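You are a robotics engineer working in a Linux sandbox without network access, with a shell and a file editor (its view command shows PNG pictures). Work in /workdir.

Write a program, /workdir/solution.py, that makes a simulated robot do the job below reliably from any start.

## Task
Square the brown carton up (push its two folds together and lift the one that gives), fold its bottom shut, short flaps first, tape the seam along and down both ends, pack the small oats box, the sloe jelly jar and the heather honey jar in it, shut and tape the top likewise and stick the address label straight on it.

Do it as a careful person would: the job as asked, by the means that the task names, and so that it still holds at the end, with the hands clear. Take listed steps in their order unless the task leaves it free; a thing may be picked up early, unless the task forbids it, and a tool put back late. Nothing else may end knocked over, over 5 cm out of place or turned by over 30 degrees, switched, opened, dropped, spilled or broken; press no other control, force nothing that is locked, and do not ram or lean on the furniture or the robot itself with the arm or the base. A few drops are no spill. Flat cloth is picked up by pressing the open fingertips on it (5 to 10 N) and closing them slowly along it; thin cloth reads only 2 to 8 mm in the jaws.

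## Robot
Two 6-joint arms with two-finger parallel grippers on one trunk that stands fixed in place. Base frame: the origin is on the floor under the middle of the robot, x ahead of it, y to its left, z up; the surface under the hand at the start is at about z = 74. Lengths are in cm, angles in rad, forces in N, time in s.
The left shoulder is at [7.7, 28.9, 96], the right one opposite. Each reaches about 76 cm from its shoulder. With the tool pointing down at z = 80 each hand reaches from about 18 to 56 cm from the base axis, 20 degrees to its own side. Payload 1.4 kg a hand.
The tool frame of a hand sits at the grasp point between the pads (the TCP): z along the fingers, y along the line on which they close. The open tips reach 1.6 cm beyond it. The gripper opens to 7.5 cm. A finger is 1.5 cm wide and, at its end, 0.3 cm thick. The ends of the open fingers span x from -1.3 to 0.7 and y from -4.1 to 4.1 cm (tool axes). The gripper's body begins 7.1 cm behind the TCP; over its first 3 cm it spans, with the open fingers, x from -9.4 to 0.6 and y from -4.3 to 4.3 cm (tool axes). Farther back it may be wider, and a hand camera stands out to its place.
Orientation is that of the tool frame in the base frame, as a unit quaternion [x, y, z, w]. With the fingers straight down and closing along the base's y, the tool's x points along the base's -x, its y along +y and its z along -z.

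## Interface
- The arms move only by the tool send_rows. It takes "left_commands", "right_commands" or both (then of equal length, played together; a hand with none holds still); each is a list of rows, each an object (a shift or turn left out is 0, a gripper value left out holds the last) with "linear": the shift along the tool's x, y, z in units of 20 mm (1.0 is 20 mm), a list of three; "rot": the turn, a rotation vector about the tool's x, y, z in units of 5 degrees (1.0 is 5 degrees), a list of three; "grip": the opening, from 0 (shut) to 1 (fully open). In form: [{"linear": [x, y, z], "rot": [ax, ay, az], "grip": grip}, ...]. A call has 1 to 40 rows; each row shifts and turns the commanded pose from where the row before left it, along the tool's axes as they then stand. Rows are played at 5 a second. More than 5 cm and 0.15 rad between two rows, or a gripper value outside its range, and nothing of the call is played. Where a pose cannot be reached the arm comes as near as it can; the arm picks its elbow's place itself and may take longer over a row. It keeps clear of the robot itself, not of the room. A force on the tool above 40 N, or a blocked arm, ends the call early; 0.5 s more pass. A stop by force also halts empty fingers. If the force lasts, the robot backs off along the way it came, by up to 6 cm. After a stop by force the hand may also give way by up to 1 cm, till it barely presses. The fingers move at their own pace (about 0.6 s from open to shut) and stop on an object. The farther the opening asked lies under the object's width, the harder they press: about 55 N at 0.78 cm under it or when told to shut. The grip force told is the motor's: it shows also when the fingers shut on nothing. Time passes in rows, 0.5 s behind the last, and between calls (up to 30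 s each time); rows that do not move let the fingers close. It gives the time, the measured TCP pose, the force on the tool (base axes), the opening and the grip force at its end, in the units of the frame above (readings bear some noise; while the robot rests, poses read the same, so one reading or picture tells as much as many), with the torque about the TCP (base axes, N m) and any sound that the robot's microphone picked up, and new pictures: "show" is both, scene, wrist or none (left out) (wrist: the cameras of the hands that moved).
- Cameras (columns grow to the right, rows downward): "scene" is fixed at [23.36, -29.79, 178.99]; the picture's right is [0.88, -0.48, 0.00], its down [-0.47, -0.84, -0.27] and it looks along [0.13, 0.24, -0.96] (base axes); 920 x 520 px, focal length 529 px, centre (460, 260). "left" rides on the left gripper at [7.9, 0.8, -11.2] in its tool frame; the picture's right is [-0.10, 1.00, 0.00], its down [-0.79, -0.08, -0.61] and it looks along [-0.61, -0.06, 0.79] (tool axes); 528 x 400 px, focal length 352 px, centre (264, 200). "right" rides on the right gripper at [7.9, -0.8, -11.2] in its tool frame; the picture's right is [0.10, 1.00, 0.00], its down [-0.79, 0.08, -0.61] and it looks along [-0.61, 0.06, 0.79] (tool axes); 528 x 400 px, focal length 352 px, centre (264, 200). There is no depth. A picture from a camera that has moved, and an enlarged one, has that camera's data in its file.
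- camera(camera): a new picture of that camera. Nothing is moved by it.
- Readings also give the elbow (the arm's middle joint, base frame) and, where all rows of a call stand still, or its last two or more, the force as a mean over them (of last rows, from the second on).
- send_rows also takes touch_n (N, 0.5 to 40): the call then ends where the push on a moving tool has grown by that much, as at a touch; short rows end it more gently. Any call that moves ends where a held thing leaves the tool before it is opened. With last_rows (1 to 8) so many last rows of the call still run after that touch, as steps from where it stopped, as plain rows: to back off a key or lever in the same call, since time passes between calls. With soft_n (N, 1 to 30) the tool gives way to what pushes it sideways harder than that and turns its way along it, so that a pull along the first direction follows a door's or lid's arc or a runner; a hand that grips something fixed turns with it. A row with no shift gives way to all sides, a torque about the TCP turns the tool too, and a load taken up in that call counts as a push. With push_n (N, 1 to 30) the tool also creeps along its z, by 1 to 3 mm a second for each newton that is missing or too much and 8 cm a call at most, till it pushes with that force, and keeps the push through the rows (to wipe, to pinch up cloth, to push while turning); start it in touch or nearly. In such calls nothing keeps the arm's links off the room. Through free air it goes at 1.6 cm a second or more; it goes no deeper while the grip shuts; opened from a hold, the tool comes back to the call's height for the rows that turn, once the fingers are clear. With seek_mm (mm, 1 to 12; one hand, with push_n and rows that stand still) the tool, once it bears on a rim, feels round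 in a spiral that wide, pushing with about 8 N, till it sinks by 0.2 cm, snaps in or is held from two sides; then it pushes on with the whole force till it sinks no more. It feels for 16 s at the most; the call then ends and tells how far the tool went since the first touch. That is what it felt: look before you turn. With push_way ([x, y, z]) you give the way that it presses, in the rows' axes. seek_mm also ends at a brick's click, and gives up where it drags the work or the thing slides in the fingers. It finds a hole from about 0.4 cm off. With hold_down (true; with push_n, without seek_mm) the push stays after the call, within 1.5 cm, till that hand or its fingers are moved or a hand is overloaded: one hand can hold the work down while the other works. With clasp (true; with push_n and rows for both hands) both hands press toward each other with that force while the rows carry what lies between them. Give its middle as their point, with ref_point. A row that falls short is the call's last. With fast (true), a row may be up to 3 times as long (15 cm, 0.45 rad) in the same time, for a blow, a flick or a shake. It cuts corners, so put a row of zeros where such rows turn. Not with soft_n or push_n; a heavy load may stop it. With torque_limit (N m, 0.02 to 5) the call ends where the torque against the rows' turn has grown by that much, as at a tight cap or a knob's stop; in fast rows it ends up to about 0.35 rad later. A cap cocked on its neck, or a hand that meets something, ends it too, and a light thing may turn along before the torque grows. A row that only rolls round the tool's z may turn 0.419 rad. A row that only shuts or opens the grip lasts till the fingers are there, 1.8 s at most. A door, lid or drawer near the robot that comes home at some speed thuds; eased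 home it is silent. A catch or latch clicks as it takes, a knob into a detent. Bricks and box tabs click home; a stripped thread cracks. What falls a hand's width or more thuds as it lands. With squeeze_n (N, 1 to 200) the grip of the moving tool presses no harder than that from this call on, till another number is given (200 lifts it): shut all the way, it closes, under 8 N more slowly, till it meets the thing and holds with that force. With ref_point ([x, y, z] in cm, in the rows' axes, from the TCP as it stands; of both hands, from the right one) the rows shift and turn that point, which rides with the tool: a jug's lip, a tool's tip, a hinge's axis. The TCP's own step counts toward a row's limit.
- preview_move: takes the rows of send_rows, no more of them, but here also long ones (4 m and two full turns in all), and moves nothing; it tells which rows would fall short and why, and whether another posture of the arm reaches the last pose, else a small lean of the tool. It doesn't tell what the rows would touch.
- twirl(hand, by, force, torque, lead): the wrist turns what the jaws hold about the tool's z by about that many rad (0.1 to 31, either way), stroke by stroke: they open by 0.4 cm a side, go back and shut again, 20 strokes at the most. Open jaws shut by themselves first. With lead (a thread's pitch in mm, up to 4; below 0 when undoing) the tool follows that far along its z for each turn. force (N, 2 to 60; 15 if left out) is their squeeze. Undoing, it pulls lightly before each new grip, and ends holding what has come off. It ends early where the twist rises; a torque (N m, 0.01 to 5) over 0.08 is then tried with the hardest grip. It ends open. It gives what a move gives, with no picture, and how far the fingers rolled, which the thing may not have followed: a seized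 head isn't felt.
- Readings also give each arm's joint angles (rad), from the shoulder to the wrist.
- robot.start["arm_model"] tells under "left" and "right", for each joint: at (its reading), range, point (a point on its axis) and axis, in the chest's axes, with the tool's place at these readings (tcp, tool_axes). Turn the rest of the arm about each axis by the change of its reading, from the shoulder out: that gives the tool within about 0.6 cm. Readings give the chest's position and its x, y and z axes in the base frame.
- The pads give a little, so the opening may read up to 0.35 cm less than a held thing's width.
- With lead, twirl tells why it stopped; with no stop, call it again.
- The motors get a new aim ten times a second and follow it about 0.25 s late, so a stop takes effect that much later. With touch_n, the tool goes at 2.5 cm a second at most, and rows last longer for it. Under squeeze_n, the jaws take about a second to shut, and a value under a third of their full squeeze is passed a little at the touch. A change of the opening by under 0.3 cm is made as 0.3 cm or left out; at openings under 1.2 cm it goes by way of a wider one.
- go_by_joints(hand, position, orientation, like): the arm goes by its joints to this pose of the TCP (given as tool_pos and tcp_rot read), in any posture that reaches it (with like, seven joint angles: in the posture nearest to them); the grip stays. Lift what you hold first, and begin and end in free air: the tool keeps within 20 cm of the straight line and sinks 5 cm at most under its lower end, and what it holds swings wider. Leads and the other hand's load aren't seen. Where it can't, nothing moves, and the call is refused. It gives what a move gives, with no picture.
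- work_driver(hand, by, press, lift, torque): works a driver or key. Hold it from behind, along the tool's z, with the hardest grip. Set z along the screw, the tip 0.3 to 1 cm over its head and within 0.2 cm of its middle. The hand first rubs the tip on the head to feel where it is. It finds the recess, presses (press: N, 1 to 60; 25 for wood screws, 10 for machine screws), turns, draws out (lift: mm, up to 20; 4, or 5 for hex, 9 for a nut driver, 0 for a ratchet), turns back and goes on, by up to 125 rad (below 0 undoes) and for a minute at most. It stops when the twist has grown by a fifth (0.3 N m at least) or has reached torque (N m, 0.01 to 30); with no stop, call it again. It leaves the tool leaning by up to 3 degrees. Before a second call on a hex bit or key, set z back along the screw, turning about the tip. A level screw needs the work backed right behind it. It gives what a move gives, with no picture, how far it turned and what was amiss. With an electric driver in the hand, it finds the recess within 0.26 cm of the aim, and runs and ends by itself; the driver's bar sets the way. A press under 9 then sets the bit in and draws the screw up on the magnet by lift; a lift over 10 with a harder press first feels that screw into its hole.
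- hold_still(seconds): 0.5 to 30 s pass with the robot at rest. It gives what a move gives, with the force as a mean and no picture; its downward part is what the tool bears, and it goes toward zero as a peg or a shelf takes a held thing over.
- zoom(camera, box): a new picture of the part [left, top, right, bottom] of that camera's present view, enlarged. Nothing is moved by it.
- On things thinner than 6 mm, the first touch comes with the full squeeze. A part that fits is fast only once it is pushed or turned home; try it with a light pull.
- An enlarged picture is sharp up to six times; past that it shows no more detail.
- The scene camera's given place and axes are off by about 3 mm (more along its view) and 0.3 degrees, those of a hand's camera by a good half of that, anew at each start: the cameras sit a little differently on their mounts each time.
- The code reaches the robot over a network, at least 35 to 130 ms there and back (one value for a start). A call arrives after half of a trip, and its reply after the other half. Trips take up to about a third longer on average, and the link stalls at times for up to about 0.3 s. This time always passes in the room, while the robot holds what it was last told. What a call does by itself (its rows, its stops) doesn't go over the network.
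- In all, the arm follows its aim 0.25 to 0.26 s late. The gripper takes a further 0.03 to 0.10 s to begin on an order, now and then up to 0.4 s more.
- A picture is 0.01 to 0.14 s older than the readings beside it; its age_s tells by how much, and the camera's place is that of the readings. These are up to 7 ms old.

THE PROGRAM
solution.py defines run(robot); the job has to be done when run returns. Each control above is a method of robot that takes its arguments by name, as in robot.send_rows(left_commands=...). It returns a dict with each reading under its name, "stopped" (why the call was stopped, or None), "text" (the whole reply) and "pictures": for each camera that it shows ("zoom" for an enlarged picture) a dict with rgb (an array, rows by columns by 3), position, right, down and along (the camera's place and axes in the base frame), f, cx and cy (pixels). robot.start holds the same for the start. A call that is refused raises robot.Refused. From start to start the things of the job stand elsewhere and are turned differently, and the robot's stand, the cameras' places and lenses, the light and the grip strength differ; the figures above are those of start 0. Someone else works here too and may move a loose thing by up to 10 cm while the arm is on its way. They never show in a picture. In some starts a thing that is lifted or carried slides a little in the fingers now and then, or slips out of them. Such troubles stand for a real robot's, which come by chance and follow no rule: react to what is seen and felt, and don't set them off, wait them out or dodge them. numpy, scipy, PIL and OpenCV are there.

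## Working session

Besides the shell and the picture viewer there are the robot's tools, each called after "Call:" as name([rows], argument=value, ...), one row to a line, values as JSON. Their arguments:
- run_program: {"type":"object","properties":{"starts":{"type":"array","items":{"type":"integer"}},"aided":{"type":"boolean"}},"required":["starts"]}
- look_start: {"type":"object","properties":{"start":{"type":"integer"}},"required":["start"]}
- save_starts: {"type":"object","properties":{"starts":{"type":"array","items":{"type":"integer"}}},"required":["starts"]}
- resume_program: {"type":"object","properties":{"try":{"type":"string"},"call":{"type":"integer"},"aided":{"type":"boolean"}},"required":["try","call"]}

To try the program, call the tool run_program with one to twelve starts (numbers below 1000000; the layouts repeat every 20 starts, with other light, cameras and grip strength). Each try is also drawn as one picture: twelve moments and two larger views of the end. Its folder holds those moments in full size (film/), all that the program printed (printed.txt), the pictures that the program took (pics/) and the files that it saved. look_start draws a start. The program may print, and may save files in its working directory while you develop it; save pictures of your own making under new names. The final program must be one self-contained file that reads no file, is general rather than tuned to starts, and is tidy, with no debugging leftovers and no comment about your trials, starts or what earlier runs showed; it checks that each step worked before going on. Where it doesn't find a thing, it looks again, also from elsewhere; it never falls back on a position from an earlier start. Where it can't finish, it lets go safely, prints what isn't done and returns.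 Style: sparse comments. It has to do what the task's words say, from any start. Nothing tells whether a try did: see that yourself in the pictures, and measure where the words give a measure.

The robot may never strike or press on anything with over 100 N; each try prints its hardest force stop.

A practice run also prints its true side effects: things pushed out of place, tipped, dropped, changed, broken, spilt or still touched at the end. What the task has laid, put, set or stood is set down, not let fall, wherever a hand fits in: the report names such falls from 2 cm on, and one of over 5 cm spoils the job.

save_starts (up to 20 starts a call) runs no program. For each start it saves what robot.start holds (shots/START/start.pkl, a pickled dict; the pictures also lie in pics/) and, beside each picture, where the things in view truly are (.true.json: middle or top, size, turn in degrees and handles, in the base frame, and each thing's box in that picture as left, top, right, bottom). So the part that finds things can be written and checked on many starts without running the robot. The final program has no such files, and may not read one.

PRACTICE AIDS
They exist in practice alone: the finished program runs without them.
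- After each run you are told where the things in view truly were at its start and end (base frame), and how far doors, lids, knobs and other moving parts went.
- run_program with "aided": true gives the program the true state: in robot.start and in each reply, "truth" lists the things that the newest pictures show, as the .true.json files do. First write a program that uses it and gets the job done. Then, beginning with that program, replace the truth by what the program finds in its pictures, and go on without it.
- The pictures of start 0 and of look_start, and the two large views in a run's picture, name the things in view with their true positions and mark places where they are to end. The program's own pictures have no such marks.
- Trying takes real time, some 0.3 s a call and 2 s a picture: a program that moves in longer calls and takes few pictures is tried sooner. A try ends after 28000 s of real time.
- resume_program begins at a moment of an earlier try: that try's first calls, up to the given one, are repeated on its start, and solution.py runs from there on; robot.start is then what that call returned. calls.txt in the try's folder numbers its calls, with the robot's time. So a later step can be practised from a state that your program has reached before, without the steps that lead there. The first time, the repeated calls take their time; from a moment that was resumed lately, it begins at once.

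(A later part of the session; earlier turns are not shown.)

View /workdir/pics/z.jpg

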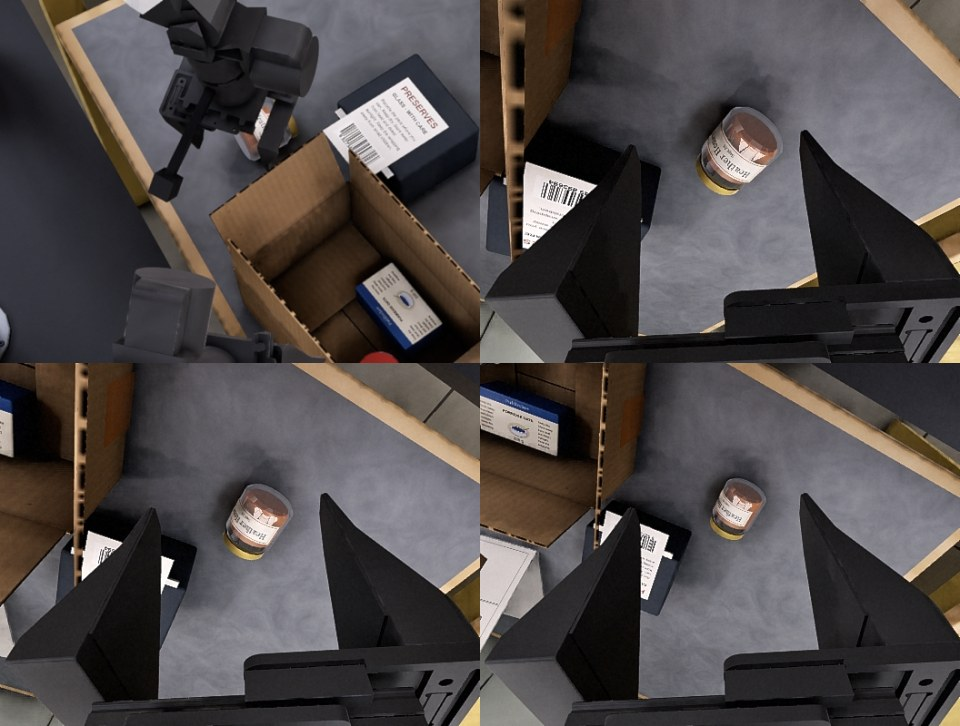

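```bash
cd /workdir/dev; ls; cat b.sh; wc -l kin.py rig.py body.py job.py see.py s_*.py
```

```text
a0.txt
a1.txt
b.sh
body.py
build.sh
cal.pkl
cal1.py
cal2.py
cal3.py
cal4.py
cal5.py
cal6.py
crop.py
dbg.py
e1.py
e10.py
e11.py
e12.py
e13.py
e14.py
e15.py
e16.py
e17.py
e18.py
e19.py
e2.py
e20.py
e21.py
e22.py
e23.py
e24.py
e25.py
e26.py
e27.py
e28.py
e29.py
e3.py
e30.py
e31.py
e32.py
e33.py
e4.py
e5.py
e6.py
e7.py
e8.py
e9.py
e_open.py
ed.py
gfit.py
job.py
kin.py
l.sh
lay.py
layouts.pkl
lint.py
m.sh
m2.py
m_t1.py
m_t2.py
main_dev.py
mk.py
mock.py
mont.py
o1.py
o2.py
o3.py
off.py
old10
p.sh
p1.py
probe2.pkl
pt2.py
ptools.py
rel.py
res.py
resume.py
rig.py
s.sh
s1.py
s2.py
s3.py
s4.py
s5.py
s6.py
s_carry.py
s_flaps.py
s_job.py
s_label.py
s_look.py
s_main.py
s_open.py
s_pack.py
s_tape.py
see.py
t1.py
t10.py
t11.py
t12.py
t13.py
t14.py
t15.py
t16.py
t2.py
t3.py
t4.py
t5.py
t6.py
t7.py
t8.py
t9.py
tools.py
v1.py
# b.sh UNTIL [RUN CK]
cd /workdir/dev; [ -n "$2" ] && python3 res.py $2 $3
echo -e "\ndef run(robot):\n    global PEEK; PEEK=${PEEK:-False}; TRIES.update(${TRIES:+tries=$TRIES})\n    drive(robot, $1)" > main_dev.py
cat kin.py rig.py body.py job.py see.py s_look.py s_open.py s_flaps.py s_carry.py s_tape.py s_pack.py s_label.py s_job.py dbg.py $([ -n "$2" ] && echo resume.py) ${MAIN:-main_dev.py} > ../solution.py; python3 -m py_compile ../solution.py && python3 lint.py ../solution.py && echo built
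   135 kin.py
   165 rig.py
   148 body.py
   114 job.py
   248 see.py
   110 s_carry.py
   304 s_flaps.py
   217 s_job.py
   121 s_label.py
   263 s_look.py
    13 s_main.py
   207 s_open.py
   117 s_pack.py
   180 s_tape.py
  2342 total
```

```bash
cd /workdir/dev; ./b.sh 20; cat s_carry.py s_pack.py s_job.py s_main.py
```

```text
built


# ---------------------------------------------------------------- carrying things

GOODS = {"oats": vec(9, 5, 3.6), "sloe": vec(5.2, 5.2, 6.2), "honey": vec(5.2, 5.2, 6.2)}
ROLLER, WHEEL, WEIGHT = vec(22.9, -3.35, 2.9), 1.25, vec(11, 1, 2.9)
GRIP = pose((4.5, 0, 2.0), axes(vec(math.sin(rad(18)), 0, -math.cos(rad(18))), x=X))
GUN = vec((-4.5, 0, 2.9, 1.7), (-1.5, 0, 2.9, 1.7), (12.8, 2.6, 2.9, 3.0),
          *[(12.8 + 3.3 * math.cos(a), 2.6 + 3.3 * math.sin(a), w, 2.1) for a in np.radians(np.arange(0, 360, 45)) for w in (1.7, 4.1)],
          *[(u, v, w, 1.3) for u, v in ((23.2, -3.35), (20.5, -1.5), (18, -2.5)) for w in (1.2, 4.6)])
OATS, POT = vec(*[(x, y, 1.8, 2.0) for x in (-2.9, 0, 2.9) for y in (-0.8, 0.8)]), vec((0, 0, 2.2, 2.7), (0, 0, 4.0, 2.7))
# The balls that a thing fills, its width in the jaws, the squeeze, its weight and where that acts.
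LOADS = {"oats": (OATS, 5.0, 15, 1.5, 1.8 * Z), "sloe": (POT, 4.9, 25, 1.5, 3 * Z), "honey": (POT, 4.9, 25, 1.5, 3 * Z), "gun": (GUN, 2.4, 200, 5.0, WEIGHT)}


def holding(name, tilt, roll=0):
    """The tool's pose in the frame of one of the goods."""
    return tip((0, 0, GOODS[name][2] - 2.3), turn(X, rad(roll)) @ turn(Y, rad(tilt)) @ DOWN, vec(-0.5, 0, 1.4))


def turns_of(name):
    return [pose(R=turn(Z, rad(k))) for k in {"oats": (0, 180), "gun": (0,)}.get(name, range(0, 360, 15))]


class Carrier(Folder):
    def grasp(self, hand, name, x, holds, blocks):
        """Of (cost, hold) pairs, the best for the thing at x: its room, its turn about the thing and the hold."""
        variants = []
        for (cost, hold), spin in itertools.product(holds, turns_of(name)):
            T = on_table(x) @ spin @ hold
            tried = sum(gap(T, F)[0] < 2.5 and gap(T, F)[1] < 0.2 for F in self.missed)
            variants.append((cost + abs(solve(hand, T)[0][5]) / 4 + tried, [T, backed(T, 3.5, 1.5)], spin, hold))
        room, (_, _, spin, hold) = pick(hand, variants, blocks, opening=OPENING if name in GOODS else 6.0)
        return room, spin, hold

    def bear(self, hand, name, hold):
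        cloud, _, _, weight, centre = LOADS[name]
        self.held[hand] = name, hold
        self.load[hand], self.weight[hand] = np.column_stack([apply(inv(hold), cloud[:, :3]), cloud[:, 3]]), [(weight * Z, apply(inv(hold), centre))]

    def unload(self, hand):
        self.held[hand], self.load[hand], self.weight[hand] = None, (), ()

    def take(self, hand, name, holds, true_hold=None):
        """Picks a thing up. A `true_hold` is what the shutting jaws turn it to."""
        _, width, squeeze, _, _ = LOADS[name]
        for _ in range(4):
            before = self.places[name]
            room, spin, hold = self.grasp(hand, name, before, holds, self.around(name) + self.carton.blocks())
            print('   take', name, round(room, 1))  #D
            self.travel(**{hand: ease(hand, backed(on_table(before) @ spin @ hold, 4, 3))}, grips={hand: OPENING})
            self.find(name, hand)
            x = self.places[name]
            x[2] = before[2] + (wrap(x[2] - before[2], math.pi if name == "oats" else 2 * math.pi) if len(turns_of(name)) < 3 else 0)
            if math.dist(x[:2], before[:2]) < 2 and abs(x[2] - before[2]) < 0.2:
                break
        else:
            raise Amiss(f"the {name} does not lie still")
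        T = on_table(x) @ spin @ hold
        self.go(hand, ease(hand, backed(T, 3.5, 1.5)), speed=10)
        self.settle(hand, ease(hand, backed(T, 3.5, 1.5)), tries=1)
        self.go(hand, pose(T[:3, 3] - backed(T, 3.2, 1.3)[:3, 3]) @ self.aim[hand], speed=8)
        self.missed.append(T)
        if self.miss(hand, T)[2] < -2:
            raise Amiss(f"the hand does not get down to the {name}")
        self.settle(hand, T)
        self.jaws(hand, 0, squeeze_n=squeeze)
        show(self, 'gripped', (hand,))  #D
        if abs(self.width(hand) - width) > 0.8:
            raise Amiss(f"the {name} is not in the jaws")
        self.taken, self.missed = self.at(hand), []
        self.bear(hand, name, hold if true_hold is None else true_hold)
        del self.things[name], self.places[name]
        self.go(hand, [self.bearing(hand, T), self.bearing(hand, ease(hand, backed(T, 0, 5)))], speed=8)

    def check_hold(self, hand):
        """Sees how the thing sits in the jaws now. Tells how far it has slid, or None if that is unclear."""
        name, hold = self.held[hand]
        layer, parts = LOOKS[name][:2]
        views, tool = [self.view(hand)], self.at(hand)
        guesses = [(0, (1.3, 0.25, 0.8, 0.025, 0.08, 0.025))]
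        if name == "gun":
            layer, parts = "brown", HANDLE + disc((12.8, 2.6, 2.9), 10.7, 4.8) + slab(ROLLER, (2.4, 2.4, 4.8))
            views += self.views_of(apply(tool @ inv(hold), ROLLER), 36, [OTHER[hand]])
            guesses = [(0, (1.3, 0.25, 0.8, 0.025, 0.12, 0.025))] + [(far, (3, 1, 2, 0.2, 0.3, 0.2)) for far in (5, 9)]
        slid = lambda x: pose(x[:3], Rotation.from_rotvec(x[3:]).as_matrix()) @ inv(hold)
        for far, spread in guesses:
            x, _, share = fit(views, lambda x: [(tool @ slid(x) @ frame, size) for frame, size in parts], np.r_[far * hold[0, :3], 0, 0, 0],
                              spread, layer, (4, 4, 3, 2, 1.2, 0.7, 0.4) if far else (2.5, 2, 1.2, 0.7, 0.4))
            print('   in hand', name, x[:3], np.degrees(x[3:]).round(1), round(share, 2))  #D
            if share > 0.25:
                self.bear(hand, name, inv(slid(x)))
                return np.linalg.norm(x[:3])
        return None

    def put(self, hand, x):
        """Sets what the hand holds down on the table."""
        name, hold = self.held[hand]
        self.travel(**{hand: ease(hand, backed(on_table(x) @ hold, 0, 7))})
        self.check_hold(hand)
        T = ease(hand, on_table(x) @ self.held[hand][1])
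        self.go(hand, self.bearing(hand, backed(T, 0, 1.5)), speed=7)
        self.settle(hand, backed(T, 0, 1.5), tries=1)
        self.shift(hand, -1.8 * Z, speed=4)
        self.go(hand, backed(T, 0, -0.3), speed=4)
        self.jaws(hand, min(OPENING, self.width(hand) + 3))
        self.unload(hand)
        self.note(name, vec(*x))
        self.go(hand, ease(hand, backed(T, 4, 3)), speed=10)
        self.find(name, hand)


# ---------------------------------------------------------------- packing

BERTHS = {"oats": (1.5, 4.2), "sloe": (6.6, -3.4), "honey": (-0.4, -3.4)}
FLOOR = -4.5


def stowing(carton, name, blocks):
    """For the best holds that get the thing to its berth: the cost, and the berth with the lean that keeps the hand off the flaps."""
    (a, b), found = BERTHS[name], []
    for tilt in (0, -8, -16, -24, -32):
        variants, hold = [], holding(name, tilt)
        for lean in (6, 9, 12, 15, 18):
            berth = carton.T @ pose((a, b, FLOOR + GOODS[name][1] / 2 * math.sin(rad(lean))), turn(X, math.copysign(rad(lean), b)))
            variants.append((lean / 60, [berth @ pose(d * Z) @ hold for d in (0, 3, 6)], berth))
        room, (cost, _, berth) = pick("left", variants, blocks + carton.blocks(), opening=5.0)
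        found.append((abs(tilt) / 90 + cost + 1 - room, hold, berth))
    return [f for f in found if f[0] < min(f[0] for f in found) + 0.4]


def any_hold(name, rolls=None):
    rolls = rolls or ((0, 8, -8) if name == "oats" else (0, 8, -8, 15, -15))
    return [(abs(tilt) / 40 + abs(roll) / 10, holding(name, tilt, roll)) for tilt in (0, -16, 16, -32, 30, -45) for roll in rolls]


class Packer(Turner):
    def in_way(self, name, x, swept, carton):
        """By how much a thing at x lacks room: from the carton's way, or for the hand that is to pack it."""
        lack = 1.5 - clearance(swept, [block(*part) for part in lay(x, LOOKS[name][3])])
        if lack > 0:
            return lack
        holds = [(cost, hold) for cost, hold, _ in self.holds[name]]
        return 1.0 - self.grasp("left", name, x, holds, self.around(name) + carton.blocks())[0]

    def fetch(self, name, cramped):
        """Draws a box that lies too far off to where the hand has more room to take it, if there is such a place."""
        x, blocks = self.places[name], self.around(name) + self.carton.blocks()
        ways = []
        for far, k in itertools.product(np.arange(6, 25, 1.5), np.radians(np.arange(140, 221, 10))):
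            places = [x + s * far * heading(k) for s in np.linspace(0, 1, 4)]
            room = min(clearance(np.column_stack([apply(on_table(p), OATS[:, :3]), OATS[:, 3]]), blocks) for p in places[1:])
            if room > 0:
                ways.append((min(room, self.grasp("left", name, places[-1], any_hold(name, [0]), blocks)[0]) - far / 30, places))
        room, places = max(ways, key=lambda way: way[0], default=(cramped, None))
        if room < cramped + 0.7:
            return False
        out = unit(places[0] - places[-1])
        hook = out * (1.2 + min(GOODS[name][:2] / 2 / np.abs(turn(Z, -x[2]) @ out + 1e-6)[:2])) + (TABLE + GOODS[name][2] - 0.3) * Z
        variants = [(tilt / 30, [tip(p * [1, 1, 0] + hook, turn(Z, rad(yaw)) @ turn(Y, -rad(tilt)) @ DOWN @ turn(Z, rad(roll))) for p in places])
                    for yaw in range(-60, 31, 10) for tilt in (40, 50, 56, 62, 68) for roll in (90, -90)]
        room, (_, way) = pick("left", variants, blocks)
        print('   fetch', places[-1], max(w[0] for w in ways), round(room, 1), way[0][:3,:3].round(2).tolist())  #D
        self.travel(left=ease("left", backed(way[0], 0, 3)), grips=SHUT)
        self.settle("left", ease("left", backed(way[0], 0, 3)), tries=1)
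        self.slide("left", way, 4.5)
        self.find(name, "left", places[-1])
        return True

    def make_room(self, flat):
        """Sets goods aside that are in the way of the work, or where they could not be packed from."""
        carton = standing(self.dock, FACING, UPRIGHT).but(left=-0.5, right=-0.5)
        self.holds = {name: stowing(carton, name, self.fixed()) for name in GOODS}
        swept = [flat.but(blend(self.carton.T, flat.T, s)).cloud() for s in (0.3, 0.65, 1)] if flat is not self.carton else []
        swept += [balls("left", opening_hands(flat, self.fixed(), self.edge)[1])[:-LINKS]]
        swept += [vec((*p, TABLE + 4, 15)) for p in (self.bench, self.dock, (self.bench + flat.wall("front")[0][:2]) / 2)]
        swept = np.vstack(swept)
        waiting = list(GOODS)
        while waiting:
            grasps = {name: self.grasp("left", name, self.places[name], any_hold(name), self.around(name) + self.carton.blocks()) for name in waiting}
            name = max(waiting, key=lambda name: min(1.0, grasps[name][0]) + self.places[name][1] / 100)
            waiting.remove(name)
            x, (room, _, hold) = self.places[name], grasps[name]
            if self.in_way(name, x, swept, carton) <= 0:
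                continue
            places = [vec(*p) for p in itertools.product(np.arange(max(22, self.edge + 5), 62, 2.5), np.arange(5, self.end - 4, 2.5))]
            if room < -0.3 and name == "oats" and self.fetch(name, room):
                return False
            for p in sorted(places, key=lambda p: math.dist(p, x[:2]) + math.dist(p, (34, 24))):
                if clearance(vec((*p, TABLE + 3, 7.0)), self.around(name) + self.carton.blocks()) < 0:
                    continue
                turns = [vec(*p, k) for k in np.radians(np.arange(-180, 180, 20))]
                room, (_, _, goal) = pick("left", [(abs(solve("left", on_table(t) @ hold)[0][5]), [on_table(t) @ hold], t) for t in turns], self.around(name), opening=OPENING)
                if room > 1 and self.in_way(name, goal, swept, carton) <= 0:
                    print('   move', name, x, goal)  #D
                    self.take("left", name, [(0, hold)])
                    self.put("left", goal)
                    break
            else: print('   ! no place for', name)  #D
        return True

    def stow(self, name):
        options = stowing(self.carton, name, self.around(name))
        self.take("left", name, [(cost, hold) for cost, hold, _ in options])
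        cost, hold, berth = next(o for o in options if o[1] is self.held["left"][1])
        berth = inv(self.carton.T) @ berth
        down = lambda shift, hold: [ease("left", self.carton.T @ pose(shift) @ berth @ pose(d * Z) @ hold, inv(hold)[:3, 3]) for d in (18.5, 14, 10, 7, 3, 0)]
        self.travel(left=down(0 * Z, hold)[0])
        print('   stow', name, round(cost, 1))  #D
        for a, b in ((0, 0), (-0.8, 0.6), (0.8, 0.6), (-1.5, -0.6)):
            self.check_hold("left")
            self.look(hands=["right"], loose=1.0, bend=0.02)
            way = down(vec(a, b * np.sign(berth[1, 3]), 0), self.held["left"][1])
            self.go("left", [self.bearing("left", W) for W in way[:4]], speed=8)
            for now, then in zip(way[3:], way[4:]):
                self.settle("left", now, tries=1)
                self.go("left", then @ inv(now) @ self.aim["left"], speed=5)
            self.shift("left", -0.7 * Z, speed=4)
            short = self.at("left")[2, 3] - way[-1][2, 3]
            print('   short of the floor', round(short, 2), self.miss('left', way[-1]))  #D
            if PEEK: self.peek()  #D
            if short < 1.0:
                self.go("left", self.at("left"), grip=self.width("left") + 1.3, rest=2)
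                self.unload("left")
                return self.go("left", way[-2:0:-1], speed=10)
            self.go("left", [self.bearing("left", W) for W in way[-2::-1]], speed=10)
        raise Amiss(f"the {name} does not go down into the carton")


# ---------------------------------------------------------------- the job

def half_turned(carton):
    across = lambda flaps: {name: flaps[ACROSS[name]] for name in HINGE}
    return Carton(carton.T @ pose(R=turn(Z, math.pi)), carton.angle, across(carton.flaps), across(carton.lower))


class Job(Labeller):
    def attempt(self, step, *given, tries=8):
        """Does a step till it tells that it has worked."""
        for self.round in range(tries):
            print(f'== {step.__name__} {given} t{self.last["time"]:.0f}')  #D
            try:
                if step(*given):
                    return
                reason = "it did not work"
            except Amiss as error:
                reason = str(error)
                print('   AMISS', reason[:100])  #D
                self.recover()
        raise Failed(reason)

    def recover(self):
        """Frees the hands and takes them back, to see how things stand."""
        for _ in range(3):
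            try:
                for hand in SIDE:
                    if self.held[hand] and self.width(hand) < LOADS[self.held[hand][0]][1] - 1:
                        name, hold = self.held[hand]
                        lost = self.at(hand) @ inv(hold)
                        self.unload(hand)
                        self.note(name, vec(*lost[:2, 3], azimuth(lost[:3, 0])))
                free = [h for h in SIDE if not self.held[h] and not (h == "left" and self.sticky)]
                if free:
                    self.play({h: [self.at(h)] * 2 for h in free}, {h: min(OPENING, self.width(h) + 1.5) for h in free})
                self.rise(5)
                for hand in SIDE:
                    if self.held[hand]:
                        self.put(hand, self.homes[self.held[hand][0]])
                return self.park("right") if self.sticky else self.park()
            except Amiss:
                continue

    def prepare(self):
        self.look(bend=0.01)
        for name in GOODS if self.round else ():
            self.find(name, "left")
        x = max(35, self.edge + 8.5)
        self.bench, self.dock = self.site(38, -13), self.site(x, -9 + (x - 35))
        print('   sites', self.bench, self.dock, self.edge, self.end)  #D
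        return self.make_room(self.flat_spot(self.fixed()))

    def open_up(self):
        self.look(shear=0.1, bend=0.02)
        for effort in (1.1, 1.6):
            place = self.carton.angle < 0.35 and self.flat_spot(self.around(), effort)
            if place and place is not self.carton:
                self.drag(place)
        if self.carton.angle < 0.35:
            self.push_open(NOTCHES[self.round % len(NOTCHES)])
        return self.carton.angle > 0.35

    def raise_tube(self):
        before = self.look(shear=0.15, bend=0.05)
        if before.u[2] < 0.9:
            self.stand_up(standing(self.bench, FACING, STILTS, before.angle))
            self.look(shear=0.15)
        return self.carton.u[2] > 0.9

    def square(self):
        self.look(shear=0.15)
        self.slack = 0.15
        self.shear(standing(self.bench, FACING, STILTS))
        self.park()
        return abs(self.look(shear=0.15).angle - math.pi / 2) < 0.15

    def look_at_flaps(self, hands=SIDE, **choices):
        """Looks which of these angles the flaps are nearest to."""
        return self.look(*(self.carton.but(**dict(zip(choices, np.radians(angles)))) for angles in itertools.product(*choices.values())), hands=hands, bend=0.25)

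    def align(self, astray):
        """Takes the carton back to the bench if it is astray or askew."""
        if self.round < 5 and (astray or abs(wrap(azimuth(self.carton.a) - FACING)) > SLIGHT):
            self.swing_to(FACING, self.bench)
            self.park()
            self.look()

    def shut_short(self):
        """On the bottom one hand holds the light carton while the other folds; the goods weigh it down for the top."""
        if self.round == 0:
            self.upright, self.caught = ["right", "left"], bool(self.packed)
        c = self.look_at_flaps(**{h: (deg(self.carton.flaps[h]), 30, 60) for h in self.upright if self.round})
        leans = [deg(c.flaps[name]) for name in LONG_FLAPS]
        if not self.packed:
            self.align(math.dist(c.o[:2], self.bench) > 6)
        if self.caught or max(leans) > 10 or sum(leans) > 5:
            self.spread()
            self.caught = False
            self.look()
        if self.carton.angle < rad(83) and max(self.carton.flaps[h] for h in SIDE) < rad(25) and not self.packed:
            self.square()
        for hands in [["left", "right"]] if self.packed else [[h] for h in self.upright]:
            done = self.rake({h: 112 if self.packed and h == "right" else 165 for h in hands}, None if self.packed else OTHER[hands[0]])
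            self.upright, self.caught = [h for h in self.upright if h not in done], done != hands
            self.park()
            if self.caught:
                return False
            self.look(bend=0.2)
        return True

    def shut_long(self):
        """Long flaps that have been down once spring up only half way, and need no more than pressing."""
        creased, self.creased = self.round > 0 and self.creased, False
        if self.round:
            self.look_at_flaps(**dict.fromkeys(LONG_FLAPS, (50, 90) if creased else (12, 50, 90)))
        self.align(self.carton.o[0] < 34.5 or math.dist(self.carton.o[:2], self.bench) > 7.5)
        if min(self.carton.flaps[name] for name in LONG_FLAPS) < rad(43) and not creased:
            self.fold_long(deep=bool(self.packed) or self.carton.flaps["right"] < rad(84))
            self.lift_off("left")
            self.hold_shut()
            self.lift_off("right")
        else:
            self.hold_shut()
        self.park("right")
        self.look(hands=["right"], bend=0.02)
        if self.round < 2 and any(self.stands_up(name) for name in LONG_FLAPS):
            raise Amiss("a long flap is not down")
        self.slack, self.creased = 0.03, True
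        return self.tape()

    def tape(self):
        self.take_gun()
        self.stroke()
        self.put_gun()
        self.park("right", facing=self.carton.a)
        self.look(bend=0.05)
        return self.taped()

    def swing_to(self, yaw, place):
        """Turns the carton on the table, stroke by stroke; where it has strayed, it is first shifted back."""
        left, astray = wrap(yaw - azimuth(self.carton.a) - 0.5) + 0.5, False
        for _ in range(10):
            if abs(left) < 0.15 and math.dist(self.carton.o[:2], place) < 4:
                return
            before = azimuth(self.carton.a)
            astray = math.dist(self.carton.o[:2], place) > 3.5 and abs(left) > SLIGHT and not astray
            self.spin(place, 0 if astray else left / max(1, math.ceil(abs(left) / 1.15)))
            left -= wrap(azimuth(self.carton.a) - before)
        raise Amiss("the carton does not turn")

    def turn_round(self):
        self.look(bend=0.05)
        self.swing_to(FACING + math.pi, self.bench)
        self.carton = half_turned(self.carton)
        return True

    def tape_other_end(self):
        self.park()
        self.look(bend=0.05)
        self.hold_shut()
        return self.tape()

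    def lay_over(self):
        if self.look(bend=0.02).u[2] > 0.5:
            self.tumble(self.bench)
            self.look(bend=0.02)
        c = self.carton
        if c.u[2] < 0.5:
            self.carton = Carton(lying(c.o, azimuth(c.a), math.pi / 2).T, lower=c.flaps)
        return c.u[2] < 0.5

    def set_upright(self):
        if self.look(bend=0.05).u[2] < 0.5:
            self.tumble(self.dock)
            self.look(bend=0.05)
        return self.carton.u[2] > 0.5

    def widen(self):
        self.look()
        self.flare()
        self.carton = self.carton.but(left=-0.45, right=-0.45)
        self.park()
        seen = self.look(bend=0.25)
        self.carton = seen.but(front=0, back=0, left=-0.45, right=-0.45)
        return max(seen.flaps[h] for h in SIDE) < -0.1

    def pack(self, name):
        self.stow(name)
        self.packed.append(name)
        return True

    def label(self):
        if not (self.sticky or self.stuck):
            self.park()
            self.look(bend=0.01)
            self.take_label()
        if not self.stuck:
            self.lay_label()
        self.press_label()
        x = self.label_on_top()
        if x is None or abs(x[2]) > 0.2:
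            raise Failed("it does not lie straight on the top")
        return True

    def look_round(self):
        self.survey()
        self.homes, self.packed = dict(self.places), []
        return True

    def steps(self):
        end = lambda which: [(f"fold the {which}'s short flaps", self.shut_short), (f"fold and tape the {which}'s long flaps", self.shut_long),
                             ("turn the carton round", self.turn_round), (f"tape the {which} down its other end", self.tape_other_end)]
        return [("find the things", self.look_round), ("make room", self.prepare), ("open the carton", self.open_up), ("stand it up", self.raise_tube),
                ("square it", self.square), *end("bottom"), ("lay it on its side", self.lay_over), ("stand it on its bottom", self.set_upright),
                ("bend its flaps out", self.widen), *[(f"pack the {name}", self.pack, name) for name in GOODS], *end("top"), ("stick the label on", self.label)]


def run(robot):
    job = Job(robot)
    steps = job.steps()
    for k, (what, *step) in enumerate(steps):
        try:
            job.attempt(*step)
        except (Failed, robot.Refused) as error:
            print(f"Could not {what}: {error}.")
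            print("Not done:", "; ".join(step[0] for step in steps[k:]))
            return job.recover()
    print("Done.")
```

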